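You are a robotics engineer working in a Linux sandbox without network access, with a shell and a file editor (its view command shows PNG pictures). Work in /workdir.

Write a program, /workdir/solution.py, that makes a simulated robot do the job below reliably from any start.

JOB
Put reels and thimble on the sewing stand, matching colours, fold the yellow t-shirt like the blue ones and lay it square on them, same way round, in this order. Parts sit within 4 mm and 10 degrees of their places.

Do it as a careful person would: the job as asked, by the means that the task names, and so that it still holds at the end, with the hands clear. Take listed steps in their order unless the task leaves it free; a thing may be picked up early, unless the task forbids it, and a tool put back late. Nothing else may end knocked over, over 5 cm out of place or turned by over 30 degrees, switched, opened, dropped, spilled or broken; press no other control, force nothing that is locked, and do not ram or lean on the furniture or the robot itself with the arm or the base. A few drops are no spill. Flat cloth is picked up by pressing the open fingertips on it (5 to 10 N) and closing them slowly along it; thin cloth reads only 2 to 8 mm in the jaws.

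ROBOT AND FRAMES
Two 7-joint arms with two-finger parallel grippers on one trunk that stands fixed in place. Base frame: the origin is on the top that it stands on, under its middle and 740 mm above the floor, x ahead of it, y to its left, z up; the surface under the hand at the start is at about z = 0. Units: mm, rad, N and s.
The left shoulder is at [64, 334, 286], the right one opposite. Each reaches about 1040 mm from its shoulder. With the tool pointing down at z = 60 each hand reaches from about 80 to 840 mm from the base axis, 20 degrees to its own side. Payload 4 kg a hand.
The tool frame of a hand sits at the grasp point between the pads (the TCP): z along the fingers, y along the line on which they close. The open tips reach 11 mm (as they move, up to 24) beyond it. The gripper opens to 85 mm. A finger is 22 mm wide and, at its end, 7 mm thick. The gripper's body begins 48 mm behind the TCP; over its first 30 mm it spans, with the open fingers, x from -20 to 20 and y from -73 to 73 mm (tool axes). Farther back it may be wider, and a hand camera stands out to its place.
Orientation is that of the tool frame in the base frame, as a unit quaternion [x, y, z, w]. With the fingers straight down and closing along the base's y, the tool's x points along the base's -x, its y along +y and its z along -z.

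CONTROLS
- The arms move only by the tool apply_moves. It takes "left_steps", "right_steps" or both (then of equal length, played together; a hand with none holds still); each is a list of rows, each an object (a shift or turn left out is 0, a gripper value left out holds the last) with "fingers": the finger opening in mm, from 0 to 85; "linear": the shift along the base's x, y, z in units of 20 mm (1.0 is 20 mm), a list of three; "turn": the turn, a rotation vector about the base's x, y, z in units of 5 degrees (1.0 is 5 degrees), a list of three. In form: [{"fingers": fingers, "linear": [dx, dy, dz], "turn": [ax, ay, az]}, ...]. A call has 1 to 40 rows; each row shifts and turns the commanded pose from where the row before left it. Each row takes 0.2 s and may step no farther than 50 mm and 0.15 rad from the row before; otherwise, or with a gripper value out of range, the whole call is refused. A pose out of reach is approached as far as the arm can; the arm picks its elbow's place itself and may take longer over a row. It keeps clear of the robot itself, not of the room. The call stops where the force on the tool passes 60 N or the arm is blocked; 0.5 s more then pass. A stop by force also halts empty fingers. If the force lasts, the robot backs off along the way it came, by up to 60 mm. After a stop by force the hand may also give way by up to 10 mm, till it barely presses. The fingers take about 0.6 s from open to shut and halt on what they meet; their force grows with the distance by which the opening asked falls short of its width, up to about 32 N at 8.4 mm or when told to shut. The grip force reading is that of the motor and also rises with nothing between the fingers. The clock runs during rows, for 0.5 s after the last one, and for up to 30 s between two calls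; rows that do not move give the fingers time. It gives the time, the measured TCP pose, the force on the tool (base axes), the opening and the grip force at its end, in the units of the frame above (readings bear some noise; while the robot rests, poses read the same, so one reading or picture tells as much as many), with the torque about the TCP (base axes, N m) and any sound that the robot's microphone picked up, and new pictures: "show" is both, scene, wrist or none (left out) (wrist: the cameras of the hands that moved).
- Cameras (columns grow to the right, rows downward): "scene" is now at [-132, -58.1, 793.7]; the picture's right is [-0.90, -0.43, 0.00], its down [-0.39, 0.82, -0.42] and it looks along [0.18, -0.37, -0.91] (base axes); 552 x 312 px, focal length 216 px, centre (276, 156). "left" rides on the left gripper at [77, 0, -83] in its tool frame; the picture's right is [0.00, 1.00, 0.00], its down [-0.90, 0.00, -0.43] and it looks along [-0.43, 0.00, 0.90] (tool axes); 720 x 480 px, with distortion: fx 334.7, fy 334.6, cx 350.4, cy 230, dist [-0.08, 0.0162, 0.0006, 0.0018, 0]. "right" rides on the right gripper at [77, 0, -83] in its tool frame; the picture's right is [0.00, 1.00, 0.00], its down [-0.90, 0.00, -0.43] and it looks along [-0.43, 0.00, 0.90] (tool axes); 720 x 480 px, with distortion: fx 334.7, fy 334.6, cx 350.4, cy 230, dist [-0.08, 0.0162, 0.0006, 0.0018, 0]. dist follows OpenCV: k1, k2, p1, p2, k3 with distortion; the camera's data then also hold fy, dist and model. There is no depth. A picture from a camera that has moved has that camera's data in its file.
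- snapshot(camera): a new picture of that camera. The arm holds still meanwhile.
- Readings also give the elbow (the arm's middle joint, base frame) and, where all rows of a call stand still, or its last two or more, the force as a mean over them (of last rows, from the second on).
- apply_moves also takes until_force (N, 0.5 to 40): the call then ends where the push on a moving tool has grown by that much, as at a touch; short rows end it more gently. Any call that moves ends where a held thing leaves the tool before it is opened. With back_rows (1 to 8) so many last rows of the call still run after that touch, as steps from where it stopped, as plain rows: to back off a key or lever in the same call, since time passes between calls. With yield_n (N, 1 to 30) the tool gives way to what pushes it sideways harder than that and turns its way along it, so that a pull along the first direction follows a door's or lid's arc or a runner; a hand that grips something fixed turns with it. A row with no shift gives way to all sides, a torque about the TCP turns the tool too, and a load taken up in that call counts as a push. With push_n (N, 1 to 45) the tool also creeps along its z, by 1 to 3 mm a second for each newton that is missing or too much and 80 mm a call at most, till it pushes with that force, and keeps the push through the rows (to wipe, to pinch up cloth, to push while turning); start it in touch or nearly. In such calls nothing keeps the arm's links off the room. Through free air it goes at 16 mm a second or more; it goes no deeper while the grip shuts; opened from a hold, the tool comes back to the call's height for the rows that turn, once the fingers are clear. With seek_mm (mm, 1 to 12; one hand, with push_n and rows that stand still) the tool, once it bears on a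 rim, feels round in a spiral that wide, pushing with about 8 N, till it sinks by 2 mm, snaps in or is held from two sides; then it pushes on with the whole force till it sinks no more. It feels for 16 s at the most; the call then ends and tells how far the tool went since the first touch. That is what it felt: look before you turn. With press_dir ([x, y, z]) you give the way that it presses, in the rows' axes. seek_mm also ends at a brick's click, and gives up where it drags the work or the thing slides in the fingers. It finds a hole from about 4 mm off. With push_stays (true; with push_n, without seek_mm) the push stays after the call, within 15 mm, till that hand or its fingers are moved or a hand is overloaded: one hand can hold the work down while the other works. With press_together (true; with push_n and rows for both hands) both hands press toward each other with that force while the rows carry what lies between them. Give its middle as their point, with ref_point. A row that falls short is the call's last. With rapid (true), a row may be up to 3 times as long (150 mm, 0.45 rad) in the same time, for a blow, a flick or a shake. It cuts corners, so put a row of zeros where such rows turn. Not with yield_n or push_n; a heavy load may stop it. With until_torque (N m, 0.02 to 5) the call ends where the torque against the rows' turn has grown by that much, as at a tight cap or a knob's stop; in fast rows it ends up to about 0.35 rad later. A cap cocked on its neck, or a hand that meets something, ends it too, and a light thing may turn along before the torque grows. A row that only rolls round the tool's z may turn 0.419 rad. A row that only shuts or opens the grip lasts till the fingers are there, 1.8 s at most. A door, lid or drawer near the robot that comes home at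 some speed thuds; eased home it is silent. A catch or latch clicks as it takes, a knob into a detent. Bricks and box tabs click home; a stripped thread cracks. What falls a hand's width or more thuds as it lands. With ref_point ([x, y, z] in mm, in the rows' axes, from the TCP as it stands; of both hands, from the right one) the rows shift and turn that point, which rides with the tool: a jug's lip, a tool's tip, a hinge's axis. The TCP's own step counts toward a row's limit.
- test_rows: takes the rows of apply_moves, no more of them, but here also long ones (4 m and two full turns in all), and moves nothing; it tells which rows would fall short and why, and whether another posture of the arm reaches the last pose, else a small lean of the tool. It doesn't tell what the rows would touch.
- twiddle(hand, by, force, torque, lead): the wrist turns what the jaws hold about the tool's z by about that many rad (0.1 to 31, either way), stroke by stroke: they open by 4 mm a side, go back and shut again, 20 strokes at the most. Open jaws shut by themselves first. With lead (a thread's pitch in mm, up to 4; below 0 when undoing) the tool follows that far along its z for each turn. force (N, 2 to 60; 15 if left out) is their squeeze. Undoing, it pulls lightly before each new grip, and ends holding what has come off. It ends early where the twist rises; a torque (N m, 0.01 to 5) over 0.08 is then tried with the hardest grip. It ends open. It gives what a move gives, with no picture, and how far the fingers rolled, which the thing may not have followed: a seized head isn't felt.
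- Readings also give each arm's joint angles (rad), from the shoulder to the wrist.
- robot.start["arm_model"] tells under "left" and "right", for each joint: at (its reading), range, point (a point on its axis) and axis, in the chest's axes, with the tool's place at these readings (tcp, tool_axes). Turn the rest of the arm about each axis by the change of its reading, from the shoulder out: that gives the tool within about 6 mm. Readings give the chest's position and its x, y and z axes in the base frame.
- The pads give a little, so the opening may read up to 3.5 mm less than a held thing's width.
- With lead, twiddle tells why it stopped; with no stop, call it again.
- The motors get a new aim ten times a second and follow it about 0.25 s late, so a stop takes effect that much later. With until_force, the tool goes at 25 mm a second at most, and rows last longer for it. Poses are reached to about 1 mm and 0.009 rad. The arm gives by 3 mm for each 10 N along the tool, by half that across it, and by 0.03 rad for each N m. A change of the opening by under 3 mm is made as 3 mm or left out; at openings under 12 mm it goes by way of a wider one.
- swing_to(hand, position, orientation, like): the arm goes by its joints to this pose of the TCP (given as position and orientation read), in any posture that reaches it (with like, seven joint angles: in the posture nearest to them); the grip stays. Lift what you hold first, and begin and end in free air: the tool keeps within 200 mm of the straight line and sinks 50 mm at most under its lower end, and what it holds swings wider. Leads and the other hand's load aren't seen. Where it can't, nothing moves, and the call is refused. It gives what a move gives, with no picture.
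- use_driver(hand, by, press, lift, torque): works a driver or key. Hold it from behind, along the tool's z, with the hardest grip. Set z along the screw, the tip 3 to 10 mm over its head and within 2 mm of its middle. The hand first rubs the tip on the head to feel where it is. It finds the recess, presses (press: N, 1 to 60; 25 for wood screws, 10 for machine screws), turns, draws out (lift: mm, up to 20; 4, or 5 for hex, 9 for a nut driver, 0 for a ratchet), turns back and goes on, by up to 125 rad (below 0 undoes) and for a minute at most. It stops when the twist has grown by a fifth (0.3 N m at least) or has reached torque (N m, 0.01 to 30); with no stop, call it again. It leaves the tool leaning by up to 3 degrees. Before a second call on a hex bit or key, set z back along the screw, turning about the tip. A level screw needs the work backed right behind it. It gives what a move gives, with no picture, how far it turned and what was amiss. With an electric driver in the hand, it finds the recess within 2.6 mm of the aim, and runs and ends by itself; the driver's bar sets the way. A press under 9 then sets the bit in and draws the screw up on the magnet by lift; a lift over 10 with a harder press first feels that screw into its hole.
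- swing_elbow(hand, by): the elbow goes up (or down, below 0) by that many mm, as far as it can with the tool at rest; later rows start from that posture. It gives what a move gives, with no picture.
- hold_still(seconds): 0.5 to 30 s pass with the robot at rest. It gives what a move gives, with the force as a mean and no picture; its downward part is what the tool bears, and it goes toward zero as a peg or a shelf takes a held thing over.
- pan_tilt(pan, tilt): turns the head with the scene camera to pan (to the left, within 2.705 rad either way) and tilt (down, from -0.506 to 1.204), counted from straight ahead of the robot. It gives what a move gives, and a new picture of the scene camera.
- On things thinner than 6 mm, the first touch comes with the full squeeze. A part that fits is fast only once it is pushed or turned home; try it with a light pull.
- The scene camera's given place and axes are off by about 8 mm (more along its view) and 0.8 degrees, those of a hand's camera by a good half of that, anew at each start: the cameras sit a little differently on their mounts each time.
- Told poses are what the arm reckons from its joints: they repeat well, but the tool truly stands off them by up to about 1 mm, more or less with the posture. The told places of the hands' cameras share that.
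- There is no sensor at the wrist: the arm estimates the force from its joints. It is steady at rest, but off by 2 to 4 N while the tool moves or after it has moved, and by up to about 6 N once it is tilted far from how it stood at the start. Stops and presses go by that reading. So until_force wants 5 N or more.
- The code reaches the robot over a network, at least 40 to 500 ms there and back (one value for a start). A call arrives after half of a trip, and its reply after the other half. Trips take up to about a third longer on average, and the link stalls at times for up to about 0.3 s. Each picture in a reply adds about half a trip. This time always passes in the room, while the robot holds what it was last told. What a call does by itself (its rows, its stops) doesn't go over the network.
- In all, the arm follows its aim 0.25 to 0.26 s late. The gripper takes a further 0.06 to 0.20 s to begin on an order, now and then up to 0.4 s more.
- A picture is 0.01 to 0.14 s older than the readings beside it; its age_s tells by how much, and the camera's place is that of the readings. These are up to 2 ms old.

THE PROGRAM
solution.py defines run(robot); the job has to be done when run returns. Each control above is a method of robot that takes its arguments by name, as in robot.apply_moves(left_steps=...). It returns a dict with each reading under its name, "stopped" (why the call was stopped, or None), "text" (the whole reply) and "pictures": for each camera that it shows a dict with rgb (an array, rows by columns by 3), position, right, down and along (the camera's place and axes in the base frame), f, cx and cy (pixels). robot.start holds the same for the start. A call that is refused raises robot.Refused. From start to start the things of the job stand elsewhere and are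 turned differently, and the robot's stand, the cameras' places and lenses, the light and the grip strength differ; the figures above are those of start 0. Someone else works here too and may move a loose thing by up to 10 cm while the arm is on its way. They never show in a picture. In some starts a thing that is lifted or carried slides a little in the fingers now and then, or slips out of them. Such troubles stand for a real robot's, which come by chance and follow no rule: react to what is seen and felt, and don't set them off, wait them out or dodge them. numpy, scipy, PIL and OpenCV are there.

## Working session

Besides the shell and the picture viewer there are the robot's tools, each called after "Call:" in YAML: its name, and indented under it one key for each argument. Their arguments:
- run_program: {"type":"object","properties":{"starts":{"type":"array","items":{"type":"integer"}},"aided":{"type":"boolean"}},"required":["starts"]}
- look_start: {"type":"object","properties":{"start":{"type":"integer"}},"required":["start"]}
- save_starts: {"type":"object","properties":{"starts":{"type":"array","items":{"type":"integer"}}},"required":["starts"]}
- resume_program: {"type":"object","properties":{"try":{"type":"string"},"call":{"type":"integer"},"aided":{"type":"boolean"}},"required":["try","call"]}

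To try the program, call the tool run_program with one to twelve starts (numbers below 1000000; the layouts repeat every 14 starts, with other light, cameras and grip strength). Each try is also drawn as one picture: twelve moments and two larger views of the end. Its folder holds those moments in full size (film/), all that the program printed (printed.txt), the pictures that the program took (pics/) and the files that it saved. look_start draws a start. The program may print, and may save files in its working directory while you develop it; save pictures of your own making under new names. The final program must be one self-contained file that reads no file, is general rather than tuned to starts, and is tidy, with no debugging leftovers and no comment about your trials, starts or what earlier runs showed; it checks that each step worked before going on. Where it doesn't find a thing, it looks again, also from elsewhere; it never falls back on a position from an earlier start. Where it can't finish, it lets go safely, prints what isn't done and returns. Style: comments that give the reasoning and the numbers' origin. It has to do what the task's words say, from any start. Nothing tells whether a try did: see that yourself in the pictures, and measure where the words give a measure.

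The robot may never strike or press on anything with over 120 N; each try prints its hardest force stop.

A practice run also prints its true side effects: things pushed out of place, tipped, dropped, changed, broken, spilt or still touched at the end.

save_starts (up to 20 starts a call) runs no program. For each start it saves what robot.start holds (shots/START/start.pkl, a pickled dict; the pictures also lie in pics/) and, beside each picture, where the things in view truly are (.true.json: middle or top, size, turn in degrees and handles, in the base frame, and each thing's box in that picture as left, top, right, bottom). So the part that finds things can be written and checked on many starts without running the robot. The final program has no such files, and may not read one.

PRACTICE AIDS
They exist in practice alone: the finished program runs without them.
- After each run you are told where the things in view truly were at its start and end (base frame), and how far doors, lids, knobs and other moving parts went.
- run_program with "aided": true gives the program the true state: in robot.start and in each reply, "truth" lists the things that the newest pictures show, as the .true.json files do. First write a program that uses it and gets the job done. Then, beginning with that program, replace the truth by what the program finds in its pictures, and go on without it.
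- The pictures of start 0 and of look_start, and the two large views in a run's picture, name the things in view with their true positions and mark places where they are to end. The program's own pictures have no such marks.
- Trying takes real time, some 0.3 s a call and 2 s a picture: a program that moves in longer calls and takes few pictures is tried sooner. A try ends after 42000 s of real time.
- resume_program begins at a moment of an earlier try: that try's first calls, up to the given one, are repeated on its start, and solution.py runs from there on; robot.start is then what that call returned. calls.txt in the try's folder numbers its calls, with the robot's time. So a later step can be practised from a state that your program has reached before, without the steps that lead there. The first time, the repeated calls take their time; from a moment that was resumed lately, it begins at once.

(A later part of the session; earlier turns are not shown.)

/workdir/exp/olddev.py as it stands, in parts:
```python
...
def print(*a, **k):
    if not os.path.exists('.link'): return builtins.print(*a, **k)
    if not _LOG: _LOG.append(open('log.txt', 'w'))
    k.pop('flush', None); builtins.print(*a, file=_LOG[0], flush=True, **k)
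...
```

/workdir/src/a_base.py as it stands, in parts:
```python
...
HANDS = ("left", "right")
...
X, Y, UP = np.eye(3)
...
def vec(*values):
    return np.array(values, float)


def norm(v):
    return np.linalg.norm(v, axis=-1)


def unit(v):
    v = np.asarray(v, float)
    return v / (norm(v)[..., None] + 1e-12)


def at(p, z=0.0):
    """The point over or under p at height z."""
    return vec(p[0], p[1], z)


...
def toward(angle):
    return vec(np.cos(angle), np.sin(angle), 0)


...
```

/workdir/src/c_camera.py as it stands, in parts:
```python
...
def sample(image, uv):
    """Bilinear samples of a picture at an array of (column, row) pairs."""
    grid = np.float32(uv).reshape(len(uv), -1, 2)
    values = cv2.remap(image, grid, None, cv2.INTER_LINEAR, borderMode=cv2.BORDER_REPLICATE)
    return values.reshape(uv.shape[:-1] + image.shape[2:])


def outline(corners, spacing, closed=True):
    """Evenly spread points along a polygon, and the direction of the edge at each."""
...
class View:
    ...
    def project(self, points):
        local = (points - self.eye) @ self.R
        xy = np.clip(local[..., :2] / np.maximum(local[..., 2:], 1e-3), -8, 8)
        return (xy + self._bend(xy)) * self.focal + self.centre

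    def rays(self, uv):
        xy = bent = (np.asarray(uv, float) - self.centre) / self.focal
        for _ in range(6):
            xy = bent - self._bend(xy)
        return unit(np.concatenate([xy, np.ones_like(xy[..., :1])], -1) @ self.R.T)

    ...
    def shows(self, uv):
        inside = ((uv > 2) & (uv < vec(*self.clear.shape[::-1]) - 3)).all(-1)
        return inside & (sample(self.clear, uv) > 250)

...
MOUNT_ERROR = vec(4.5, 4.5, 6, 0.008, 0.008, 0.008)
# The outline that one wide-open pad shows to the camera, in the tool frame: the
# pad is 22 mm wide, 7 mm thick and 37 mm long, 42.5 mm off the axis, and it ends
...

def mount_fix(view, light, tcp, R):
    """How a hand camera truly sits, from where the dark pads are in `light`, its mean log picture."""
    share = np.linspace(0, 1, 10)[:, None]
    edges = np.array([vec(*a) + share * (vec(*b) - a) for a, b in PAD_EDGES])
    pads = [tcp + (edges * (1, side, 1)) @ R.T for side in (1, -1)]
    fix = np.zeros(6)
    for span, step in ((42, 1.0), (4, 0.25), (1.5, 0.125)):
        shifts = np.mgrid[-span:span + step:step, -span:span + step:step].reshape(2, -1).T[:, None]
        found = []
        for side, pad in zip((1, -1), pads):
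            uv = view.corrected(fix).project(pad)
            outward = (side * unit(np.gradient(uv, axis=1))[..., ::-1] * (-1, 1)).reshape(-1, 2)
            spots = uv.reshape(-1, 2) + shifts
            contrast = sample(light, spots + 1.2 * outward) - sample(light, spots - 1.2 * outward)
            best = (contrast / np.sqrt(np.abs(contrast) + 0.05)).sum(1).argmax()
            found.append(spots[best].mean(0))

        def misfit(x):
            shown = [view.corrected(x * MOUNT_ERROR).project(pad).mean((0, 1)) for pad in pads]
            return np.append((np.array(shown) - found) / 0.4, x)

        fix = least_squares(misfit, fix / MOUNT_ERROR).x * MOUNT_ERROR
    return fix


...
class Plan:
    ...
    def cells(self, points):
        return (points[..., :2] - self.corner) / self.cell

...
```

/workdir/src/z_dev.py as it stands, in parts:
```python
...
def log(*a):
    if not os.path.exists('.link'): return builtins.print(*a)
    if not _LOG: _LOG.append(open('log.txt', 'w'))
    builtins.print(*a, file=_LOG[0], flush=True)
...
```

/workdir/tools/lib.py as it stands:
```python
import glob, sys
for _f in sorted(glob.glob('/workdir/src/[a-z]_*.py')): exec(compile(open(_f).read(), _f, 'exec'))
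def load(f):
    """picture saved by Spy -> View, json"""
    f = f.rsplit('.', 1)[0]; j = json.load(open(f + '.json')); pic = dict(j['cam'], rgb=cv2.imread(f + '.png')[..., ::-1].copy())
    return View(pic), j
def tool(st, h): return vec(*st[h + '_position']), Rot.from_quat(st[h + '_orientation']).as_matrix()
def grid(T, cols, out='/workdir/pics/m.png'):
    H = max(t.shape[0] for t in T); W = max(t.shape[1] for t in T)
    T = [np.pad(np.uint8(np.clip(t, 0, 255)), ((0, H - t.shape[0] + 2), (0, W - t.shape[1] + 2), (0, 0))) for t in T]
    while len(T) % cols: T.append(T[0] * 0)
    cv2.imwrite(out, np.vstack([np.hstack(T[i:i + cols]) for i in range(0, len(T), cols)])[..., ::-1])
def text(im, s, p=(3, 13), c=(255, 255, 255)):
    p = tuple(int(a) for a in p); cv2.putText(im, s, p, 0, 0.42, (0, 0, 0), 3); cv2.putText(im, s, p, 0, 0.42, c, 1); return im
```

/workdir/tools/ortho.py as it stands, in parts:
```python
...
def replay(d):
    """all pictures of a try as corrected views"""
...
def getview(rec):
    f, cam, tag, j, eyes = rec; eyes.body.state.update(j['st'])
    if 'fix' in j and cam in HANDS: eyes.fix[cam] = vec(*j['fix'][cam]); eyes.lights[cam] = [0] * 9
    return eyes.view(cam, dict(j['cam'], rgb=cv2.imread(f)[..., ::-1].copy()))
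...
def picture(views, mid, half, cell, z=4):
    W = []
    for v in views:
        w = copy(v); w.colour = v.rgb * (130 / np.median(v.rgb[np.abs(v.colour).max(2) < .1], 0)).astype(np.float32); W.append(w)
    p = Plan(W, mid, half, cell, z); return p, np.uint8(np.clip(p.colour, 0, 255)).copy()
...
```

View /workdir/pics/m.png

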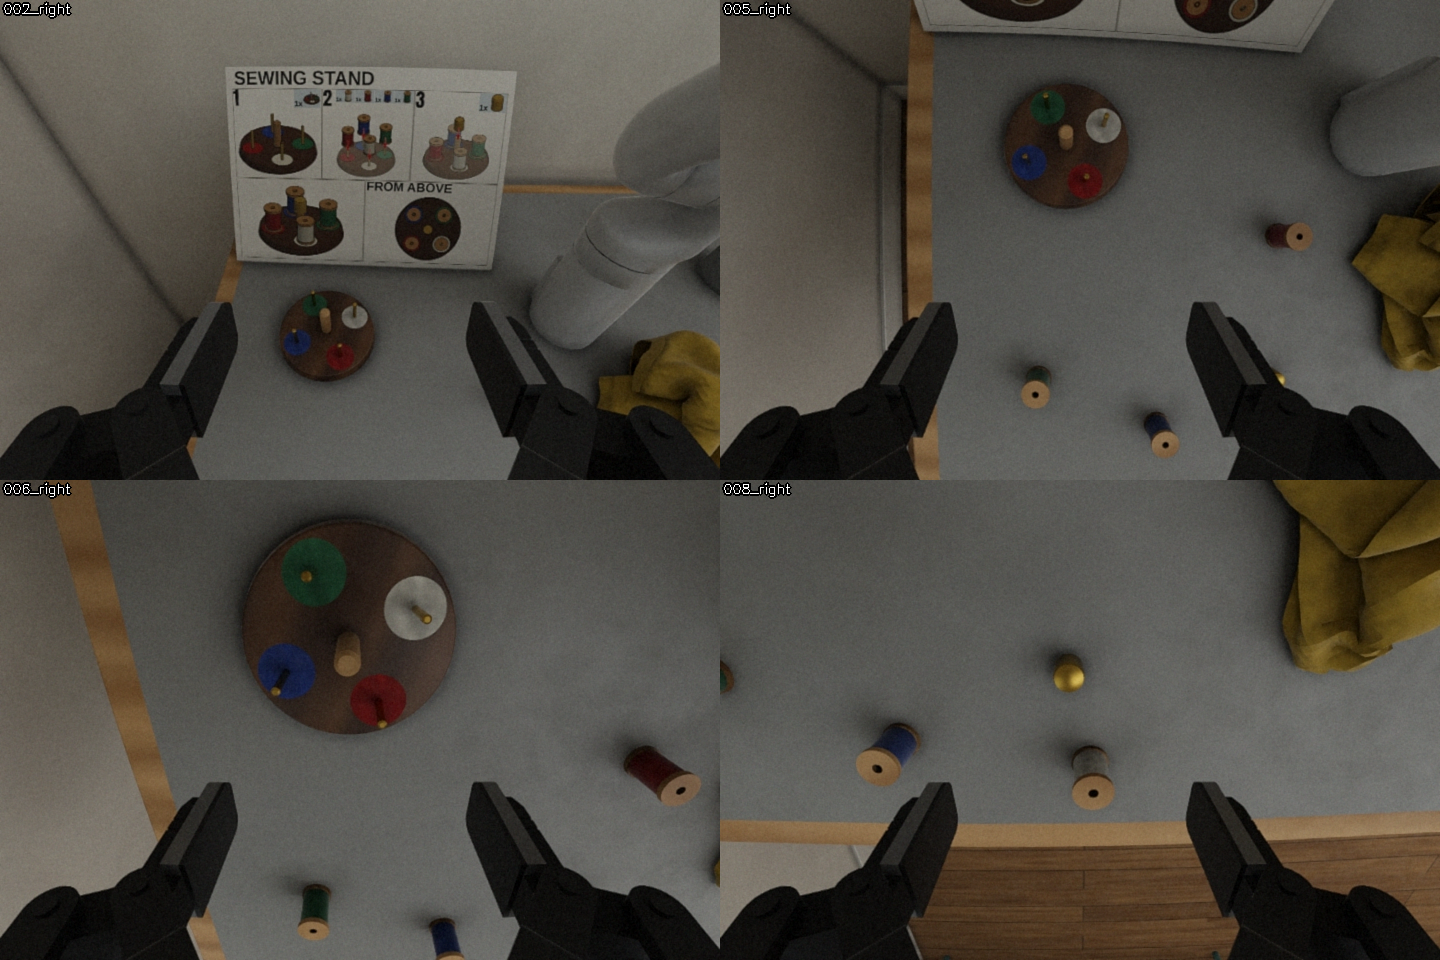

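```bash
cd /workdir; cat > /tmp/b.py <<'EOF'
__name__='x'; exec(open('/workdir/tools/ortho.py').read())
acc=[]
ys,zs=np.arange(30,62,.1),np.arange(-50,18,.1)
for s in (0,1,2,3,4,5,7,8,11,12,13):
    R=[r for r in replay(f'/workdir/runs/011_start{s}') if r[1]!='scene']
    [getview(r) for r in R]
    for r in R:
        r[4].lights[r[1]]=[0]*9; v=getview(r); tcp,M=tool(r[3]['st'],r[1])
        for side in (1,-1):
            P=np.stack(np.broadcast_arrays(11.,side*ys[:,None],zs[None]),-1)
            acc.append(sample(np.log(v.rgb.mean(2)+4),v.project(tcp+P@M.T)))
T=[]
for m in (np.mean(acc[0::2],0),np.mean(acc[1::2],0)):
    im=np.dstack([np.uint8(np.clip((m-m.min())/(m.max()-m.min())*255,0,255))]*3).copy()
    for z in range(-50,18,10): text(im,str(z),((z+50)*10,12)); im[:8,(z+50)*10]=(255,0,0)
    for y in range(35,62,5): text(im,str(y),(10,(y-30)*10+4)); im[(y-30)*10,:8]=(255,0,0)
    T.append(im)
    for z in (-22,-15,-5,3,7):
        g=np.gradient(m[:,(z+50)*10-10:(z+50)*10+10].mean(1)); k=[i for i in range(1,len(g)-1) if abs(g[i])>.012 and abs(g[i])>=max(abs(g[max(i-5,0):i+6]))]
        print(z,[(round(ys[i],1).item(),round(g[i].item(),3)) for i in k])
    g=np.gradient(m[150:180].mean(0)); print([(round(zs[i],1).item(),round(g[i].item(),3)) for i in range(1,len(g)-1) if abs(g[i])>.012 and abs(g[i])>=max(abs(g[max(i-5,0):i+6]))])
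grid(T,2)
EOF
python3 /tmp/b.py
```

```text
-22 [(31.9, -0.06), (33.2, -0.044), (44.6, 0.111), (49.8, -0.12), (53.6, 0.114)]
-15 [(31.9, -0.054), (33.2, -0.042), (44.6, 0.111), (49.9, -0.12), (53.5, 0.114)]
-5 [(35.2, -0.056), (44.6, 0.106), (49.9, -0.119), (53.6, 0.104)]
3 [(38.7, -0.075), (44.6, 0.104), (49.3, 0.014)]
7 [(40.4, -0.082), (43.1, -0.013), (44.6, 0.104), (49.4, 0.015)]
[(-29.2, -0.016), (-28.1, 0.042), (-25.0, 0.049)]
-22 [(32.6, -0.077), (43.0, -0.013), (44.5, 0.119), (49.7, -0.135), (53.3, 0.133)]
-15 [(31.0, -0.023), (32.6, -0.066), (42.9, -0.014), (44.5, 0.119), (49.8, -0.134), (53.3, 0.132)]
-5 [(35.2, -0.062), (43.1, -0.017), (44.5, 0.12), (49.8, -0.132), (53.4, 0.128)]
3 [(38.6, -0.084), (43.1, -0.019), (44.5, 0.11), (49.5, 0.015)]
7 [(40.5, -0.085), (43.1, -0.02), (44.6, 0.11), (49.6, 0.013)]
[(-28.5, 0.028), (-27.5, 0.023), (-25.1, 0.042), (9.2, 0.018)]
```

View /workdir/pics/m.png

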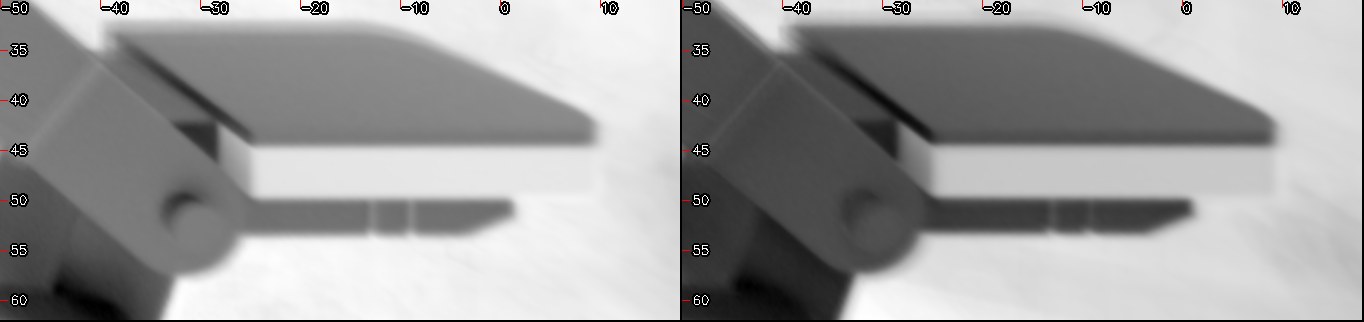

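```bash
cd /workdir; python3 - <<'EOF'
import re
s=open('src/c_camera.py').read()
a=s.index('# The outline that one wide-open pad'); b=s.index('def mount_fix')
s=s[:a]+'''# Edges of one wide-open finger in the tool frame, each running so that the lighter
# side is on the same hand.  The finger is 22 mm wide and 7 mm thick, stands
# 42.5 mm off the axis and ends 11 mm beyond the TCP.  The first three edges frame
# its light flank beside 2 mm of rubber; the others are the rubber's outline.
PAD_EDGES = (((11, 49.8, 0), (11, 49.8, -24)), ((11, 49, -25), (11, 45, -25)), ((11, 44.55, -24), (11, 44.55, 8)),
             ((7, 42.5, 11), (-6, 42.5, 11)), ((-10.3, 42.7, 5), (-10.3, 42.7, -24)))


'''+s[b:]
open('src/c_camera.py','w').write(s)
EOF
cat > /tmp/b.py <<'EOF'
__name__='x'; exec(open('/workdir/tools/ortho.py').read())
from collections import defaultdict
S=defaultdict(list); T=[]
for s in (0,1,2,3,4,5,7,8,10,11,12,13):
    R=[r for r in replay(f'/workdir/runs/011_start{s}') if r[1]!='scene']
    out={h:[] for h in HANDS}
    for r in R:
        v=getview(r); out[r[1]].append(r[4].fix[r[1]]*(1,1,1,1000,1000,1000))
    print(s, *[f"{h[0]} {np.ptp(out[h],axis=0)[:3]} {out[h][-1]}" for h in HANDS])
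    tr=R[-1][3]['truth']; best=None
    for r in R:
        v=getview(r)
        def put(k,P):
            uv=v.project(np.array(P)); ok=v.shows(uv)
            if ok.all(): S[k].append(np.median(sample(v.colour,uv),0))
        for n,t in tr.items():
            c=at(t['centre']); u=unit(at(v.eye-c)); w=np.cross(UP,u); d=norm(at(v.eye-c))
            if d>450: continue
            if 'reel' in n:
                put('flange',[c+38*UP+9*toward(a) for a in range(6)])
                if d>200: put(n,[c+15*UP+12*u+k*w for k in (-3,0,3)])
                put('hole',[c+38*UP]*2)
            if 'thimble' in n: put(n,[c+17*UP+4*toward(a) for a in range(6)])
            if 'yellow' in n: put(n,[c+30*UP+40*toward(a) for a in range(6)])
            if 'blue t' in n: put(n,[c+40*UP+40*toward(a) for a in range(6)])
            if 'stand' in n:
                y=np.radians(t['yaw'])
                for k in range(8): put(f'stand{k}',[c+12*UP+45*toward(y+k*np.pi/4)+10*toward(a) for a in range(6)])
                if v.shows(v.project(c+70*np.array([toward(a) for a in range(6)]))).all() and (best is None or norm(v.eye-c)<best[0]): best=norm(v.eye-c),v,c,y
    if best:
        _,v,c,y=best; P=np.mgrid[-90:90:.75,-90:90:.75].T; P=c+12*UP+P[...,:1]*toward(y)-P[...,1:]*toward(y+np.pi/2)
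        T.append(text(np.uint8(np.clip(sample(v.rgb,v.project(P))*1.4,0,255)).copy(),str(s)))
np.set_printoptions(precision=2)
for k,a in sorted(S.items()): print(k,len(a),*np.percentile(a,[5,50,95],axis=0))
grid(T,6)
EOF
python3 /tmp/b.py
```

```text
0 l [0.2 0.3 0.1] [ 3.  -4.1  1.7  1.3  2.9  4. ] r [0.2 0.1 0.6] [-0.3 -4.3 -1.6  1.2  0.7  1.9]
1 l [0.3 0.3 0.9] [ 3.8  0.4 -2.8 -0.3 -0.5 -5.8] r [0.3 0.3 0.5] [-3.5  0.9 -4.5 -0.5 -1.2  0.6]
2 l [0.1 0.4 0.1] [  4.2  -0.    4.    0.3  -3.4 -13.7] r [0.4 0.3 0.5] [-2.   1.3 -2.5 -0.6  1.   5.3]
3 l [0.1 0.1 0.2] [ 1.6 -1.3 -7.  -0.  -1.1 -5.1] r [0.3 0.5 0.2] [-1.5 -1.6  4.9  0.8  1.7  5.9]
4 l [0.2 0.1 0.2] [ 0.8 -0.3  3.2  0.3 -1.5 -4.9] r [0.4 0.2 0.4] [-0.4  3.8 -2.9 -1.4  1.5  5.3]
5 l [0.6 0.3 0.3] [  2.   -3.7  -7.6   0.8  -4.8 -15.4] r [0.6 0.6 0.2] [ 0.9  4.7  5.2 -1.1  0.9  1.6]
7 l [0.2 1.  0.4] [-2.1 -2.4 -0.2  0.7 -0.7  0.3] r [0.6 0.7 0.2] [-1.4  5.9  0.6 -1.8 -0.7 -0.4]
8 l [0.2 0.5 0.1] [ 0.5  0.1 -0.2 -0.  -0.2 -1.1] r [0.3 0.5 0.1] [-0.4 -0.5 -0.9  0.1  1.3  4. ]
10 l [0.8 0.8 2.1] [-4.5  3.9  6.1 -0.8  1.3  9.4] r [0.2 0.3 0.6] [-1.4  4.4  0.3 -1.3 -2.7 -6.7]
11 l [0.3 0.4 0.6] [ 2.  -4.  -5.2  1.   3.   5.7] r [0.5 0.3 0.1] [ 1.3  1.2 -6.  -0.7  0.6  0.2]
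12 l [0.1 0.6 0.3] [ 3.4  3.1  3.3 -0.7  1.  -1.1] r [0.5 0.3 0.5] [  3.7  -0.6  -7.2  -0.2  -2.8 -12.7]
13 l [0.1 0.3 0.3] [-1.8  2.3 -1.3 -0.8 -0.2  1.7] r [0.2 0.7 0.2] [ 7.   0.6 -1.9 -0.3  2.3 -1.5]
blue thread reel 43 [-0.16 -0.52 -1.09] [-0.02 -0.03 -0.12] [-0.    0.    0.09]
brass thimble 31 [ 0.16  0.65 -0.23] [0.21 0.85 0.04] [0.25 0.93 0.32]
flange 128 [0.17 0.25 0.03] [0.21 0.31 0.21] [0.28 0.39 0.38]
folded blue t-shirt 25 [-0.29 -0.49 -0.25] [-0.28 -0.47 -0.18] [-0.25 -0.44 -0.05]
green thread reel 23 [-0.48  0.11 -1.32] [-0.35  0.23 -0.86] [-0.25  0.28 -0.33]
hole 130 [ 0.2   0.29 -1.34] [ 0.28  0.41 -0.33] [0.49 0.68 0.27]
red thread reel 22 [ 0.46 -0.05 -1.07] [ 0.76 -0.   -0.62] [ 0.97  0.04 -0.3 ]
stand0 27 [ 0.17  0.08 -0.88] [ 0.28  0.19 -0.71] [ 0.31  0.23 -0.55]
stand1 27 [-0.64  0.27 -0.73] [-0.58  0.3  -0.59] [-0.34  0.32 -0.4 ]
stand2 26 [ 0.23  0.15 -0.7 ] [ 0.31  0.26 -0.54] [ 0.34  0.32 -0.28]
stand3 27 [-0.29 -0.71 -0.57] [-0.25 -0.66 -0.37] [-0.14 -0.54 -0.22]
stand4 26 [ 0.19  0.08 -0.71] [ 0.33  0.28 -0.62] [ 0.36  0.34 -0.32]
stand5 28 [ 0.99 -0.03 -0.4 ] [ 1.15 -0.01 -0.25] [ 1.23  0.03 -0.16]
stand6 28 [ 0.15  0.06 -0.78] [ 0.31  0.24 -0.58] [ 0.35  0.28 -0.35]
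stand7 27 [-0.    0.01 -0.02] [0.01 0.03 0.13] [0.03 0.05 0.22]
white thread reel 23 [-0.    0.   -0.52] [ 0.03  0.06 -0.24] [0.05 0.08 0.07]
yellow t-shirt 30 [ 0.14  0.73 -0.12] [0.2  0.87 0.07] [0.23 0.93 0.28]
```

View /workdir/pics/m.png

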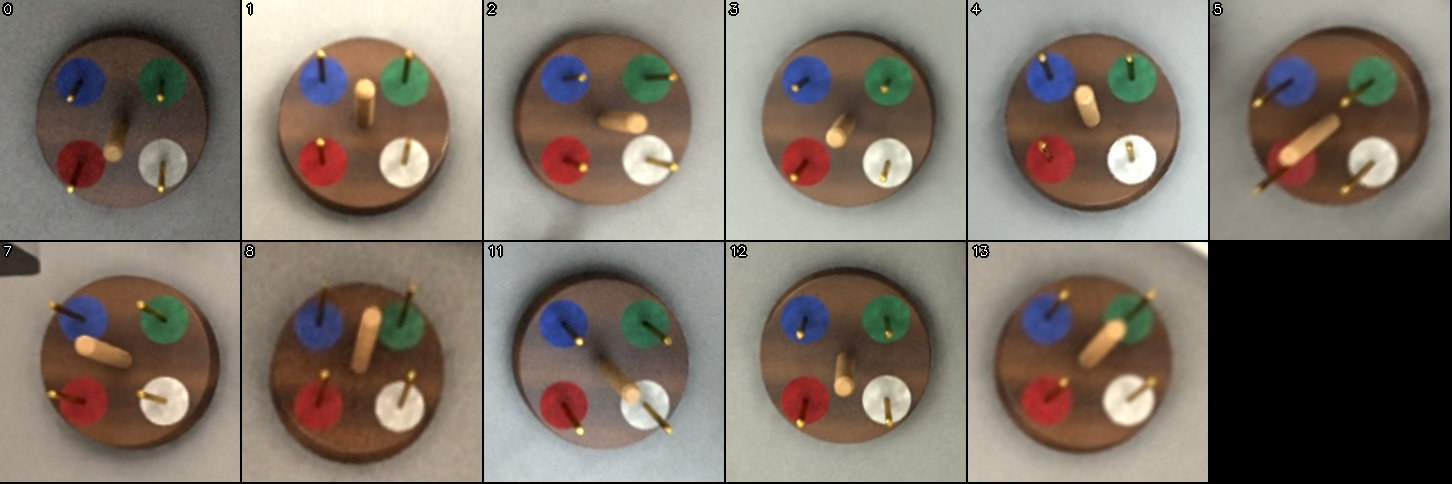

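```bash
cd /workdir; cat > /tmp/c.py <<'EOF'
__name__='x'; exec(open('/workdir/tools/ortho.py').read())
from itertools import combinations
def stereo_points(views):
    sift=cv2.SIFT_create(contrastThreshold=0.03); F=[]
    for v in views:
        grey=np.uint8(np.clip(150*v.rgb.mean(2)/np.median(v.rgb),0,255))
        keys,d=sift.detectAndCompute(grey,cv2.erode(v.clear,np.ones((9,9))))
        F.append((v.eye,v.rays([k.pt for k in keys]),unit(np.sqrt(d))))
    P=[]
    for (e1,r1,d1),(e2,r2,d2) in combinations(F,2):
        if norm(e1-e2)<100: continue
        like=d1@d2.T
        off=np.abs(unit(np.cross(e2-e1,r1))@r2.T)
        like[off>0.025]=0
        j=like.argmax(1); top=np.sort(like,1)[:,-2:]
        i=np.flatnonzero((like.argmax(0)[j]==np.arange(len(j)))&(top[:,1]>0.88)&(1-top[:,1]<0.6*(1-top[:,0])))
        a,b=r1[i],r2[j[i]]; n=np.cross(a,b)
        depth=(np.cross(e2-e1,b)*n).sum(1)/(n*n).sum(1)
        P.append((e1+depth[:,None]*a)[(depth>100)&(norm(n)>.15)])
    return np.vstack(P)
T=[]
for s in (0,1,2,3,4,5,7,8,10,11,12,13):
    R=[r for r in replay(f'/workdir/runs/011_start{s}') if r[1]!='scene']
    [getview(r) for r in R]; V=[getview(r) for r in R]
    t=time.time(); P=stereo_points(V); print(s,len(P),(P[:,2]>70).sum(),round(time.time()-t,1))
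    p,im=picture(V[2:],vec(180,200 if s in (5,7,10) else -240,0),vec(520,700),4,10)
    for q in P:
        if q[2]>15: cv2.circle(im,tuple(np.int32(p.cells(q))),2,(255,int(min(255,q[2])),0) if q[2]<290 else (0,255,255),-1)
    L=R[-1][3]['truth'].get('leaflet')
    if L:
        u=toward(np.radians(L['yaw'])); w=np.cross(UP,u)
        cv2.polylines(im,[np.int32(p.cells(np.array([vec(*L['centre'])+a*210*u+b*96*w for a,b in((1,1),(1,-1),(-1,-1),(-1,1))])))],True,(255,0,255))
    T.append(text(im[::-1].copy(),str(s)))
grid(T,6)
EOF
python3 /tmp/c.py
```

```text
0 293 65 0.4
1 209 70 0.4
2 189 59 0.4
3 239 74 0.4
4 255 57 0.4
5 335 42 0.5
7 206 26 0.4
8 248 29 0.5
10 326 32 0.4
11 302 58 0.4
12 292 101 0.5
13 228 47 0.4
```

View /workdir/pics/m.png

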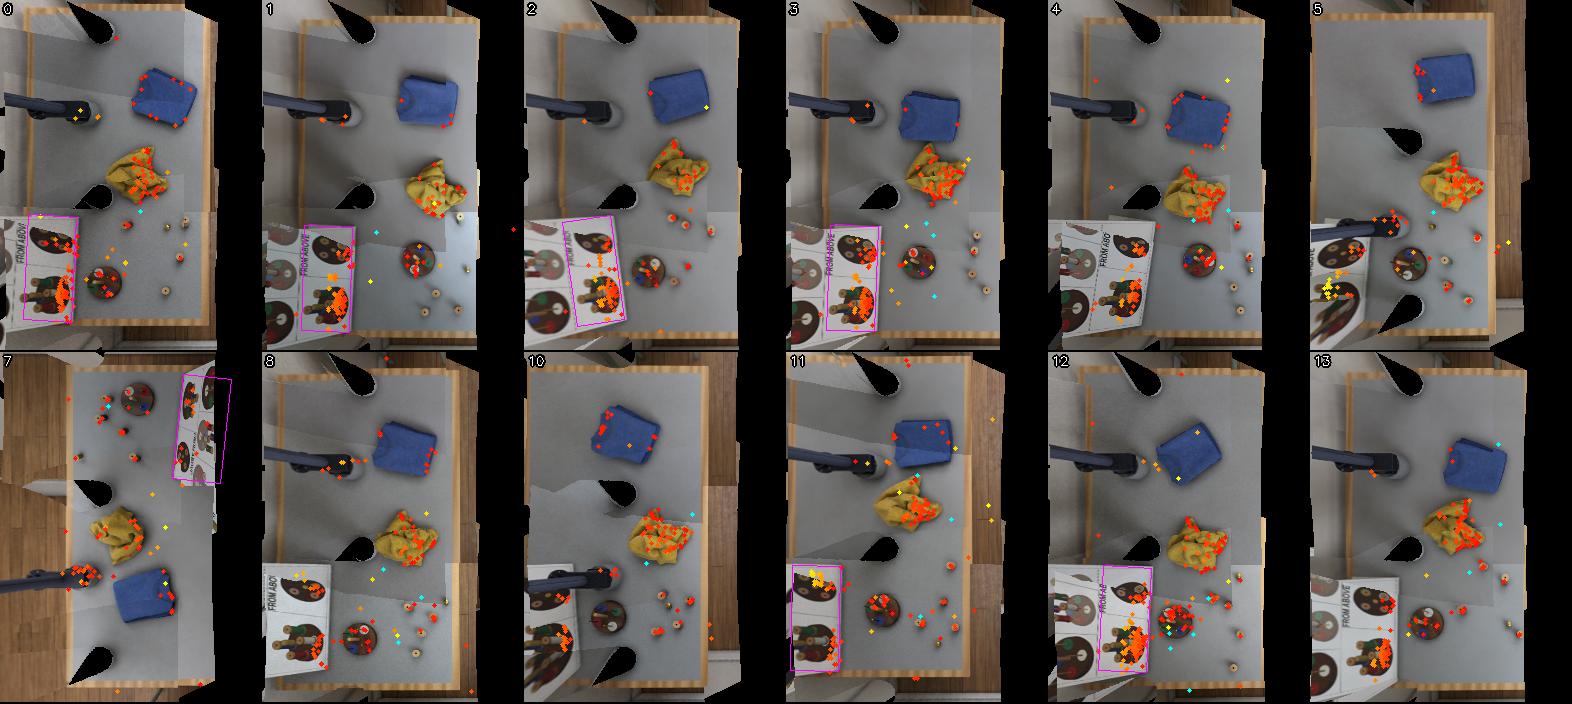

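```bash
cd /workdir; cat > /tmp/c.py <<'EOF'
__name__='x'; exec(open('/workdir/tools/ortho.py').read())
T=[]
for s in (0,1,2,3,7,11,12):
    R=[r for r in replay(f'/workdir/runs/011_start{s}') if r[1]!='scene']
    [getview(r) for r in R]; V=[getview(r) for r in R]
    L=R[-1][3]['truth'].get('leaflet'); 
    if s==0: print(L)
    u=toward(np.radians(L['yaw'])); w=np.cross(UP,u); c=at(L['centre'])-96*w; up=unit(96*w+265*UP)
    G=np.mgrid[-250:250:1.3,320:-30:-1.3].T; P=c+G[...,:1]*u+G[...,1:]*up
    v=max(V,key=lambda v:v.shows(v.project(P)).mean()*(unit(v.eye-c)@-w+1))
    im=np.uint8(np.clip(sample(v.rgb,v.project(P))*1.3,0,255)).copy()
    for a in range(-200,201,50):
        for b in range(0,301,50): cv2.circle(im,(int((a+250)/1.3),int((320-b)/1.3)),1,(255,0,255),-1)
    T.append(text(im,str(s)))
grid(T,4)
EOF
python3 /tmp/c.py
```

```text
{'name': 'leaflet', 'centre': [-140.0, -614.0, 133.0], 'size': [420.0, 193.0, 265.0], 'yaw': 87.0, 'tilt': 0, 'foot_top_z': [0.0, 265.0]}
```

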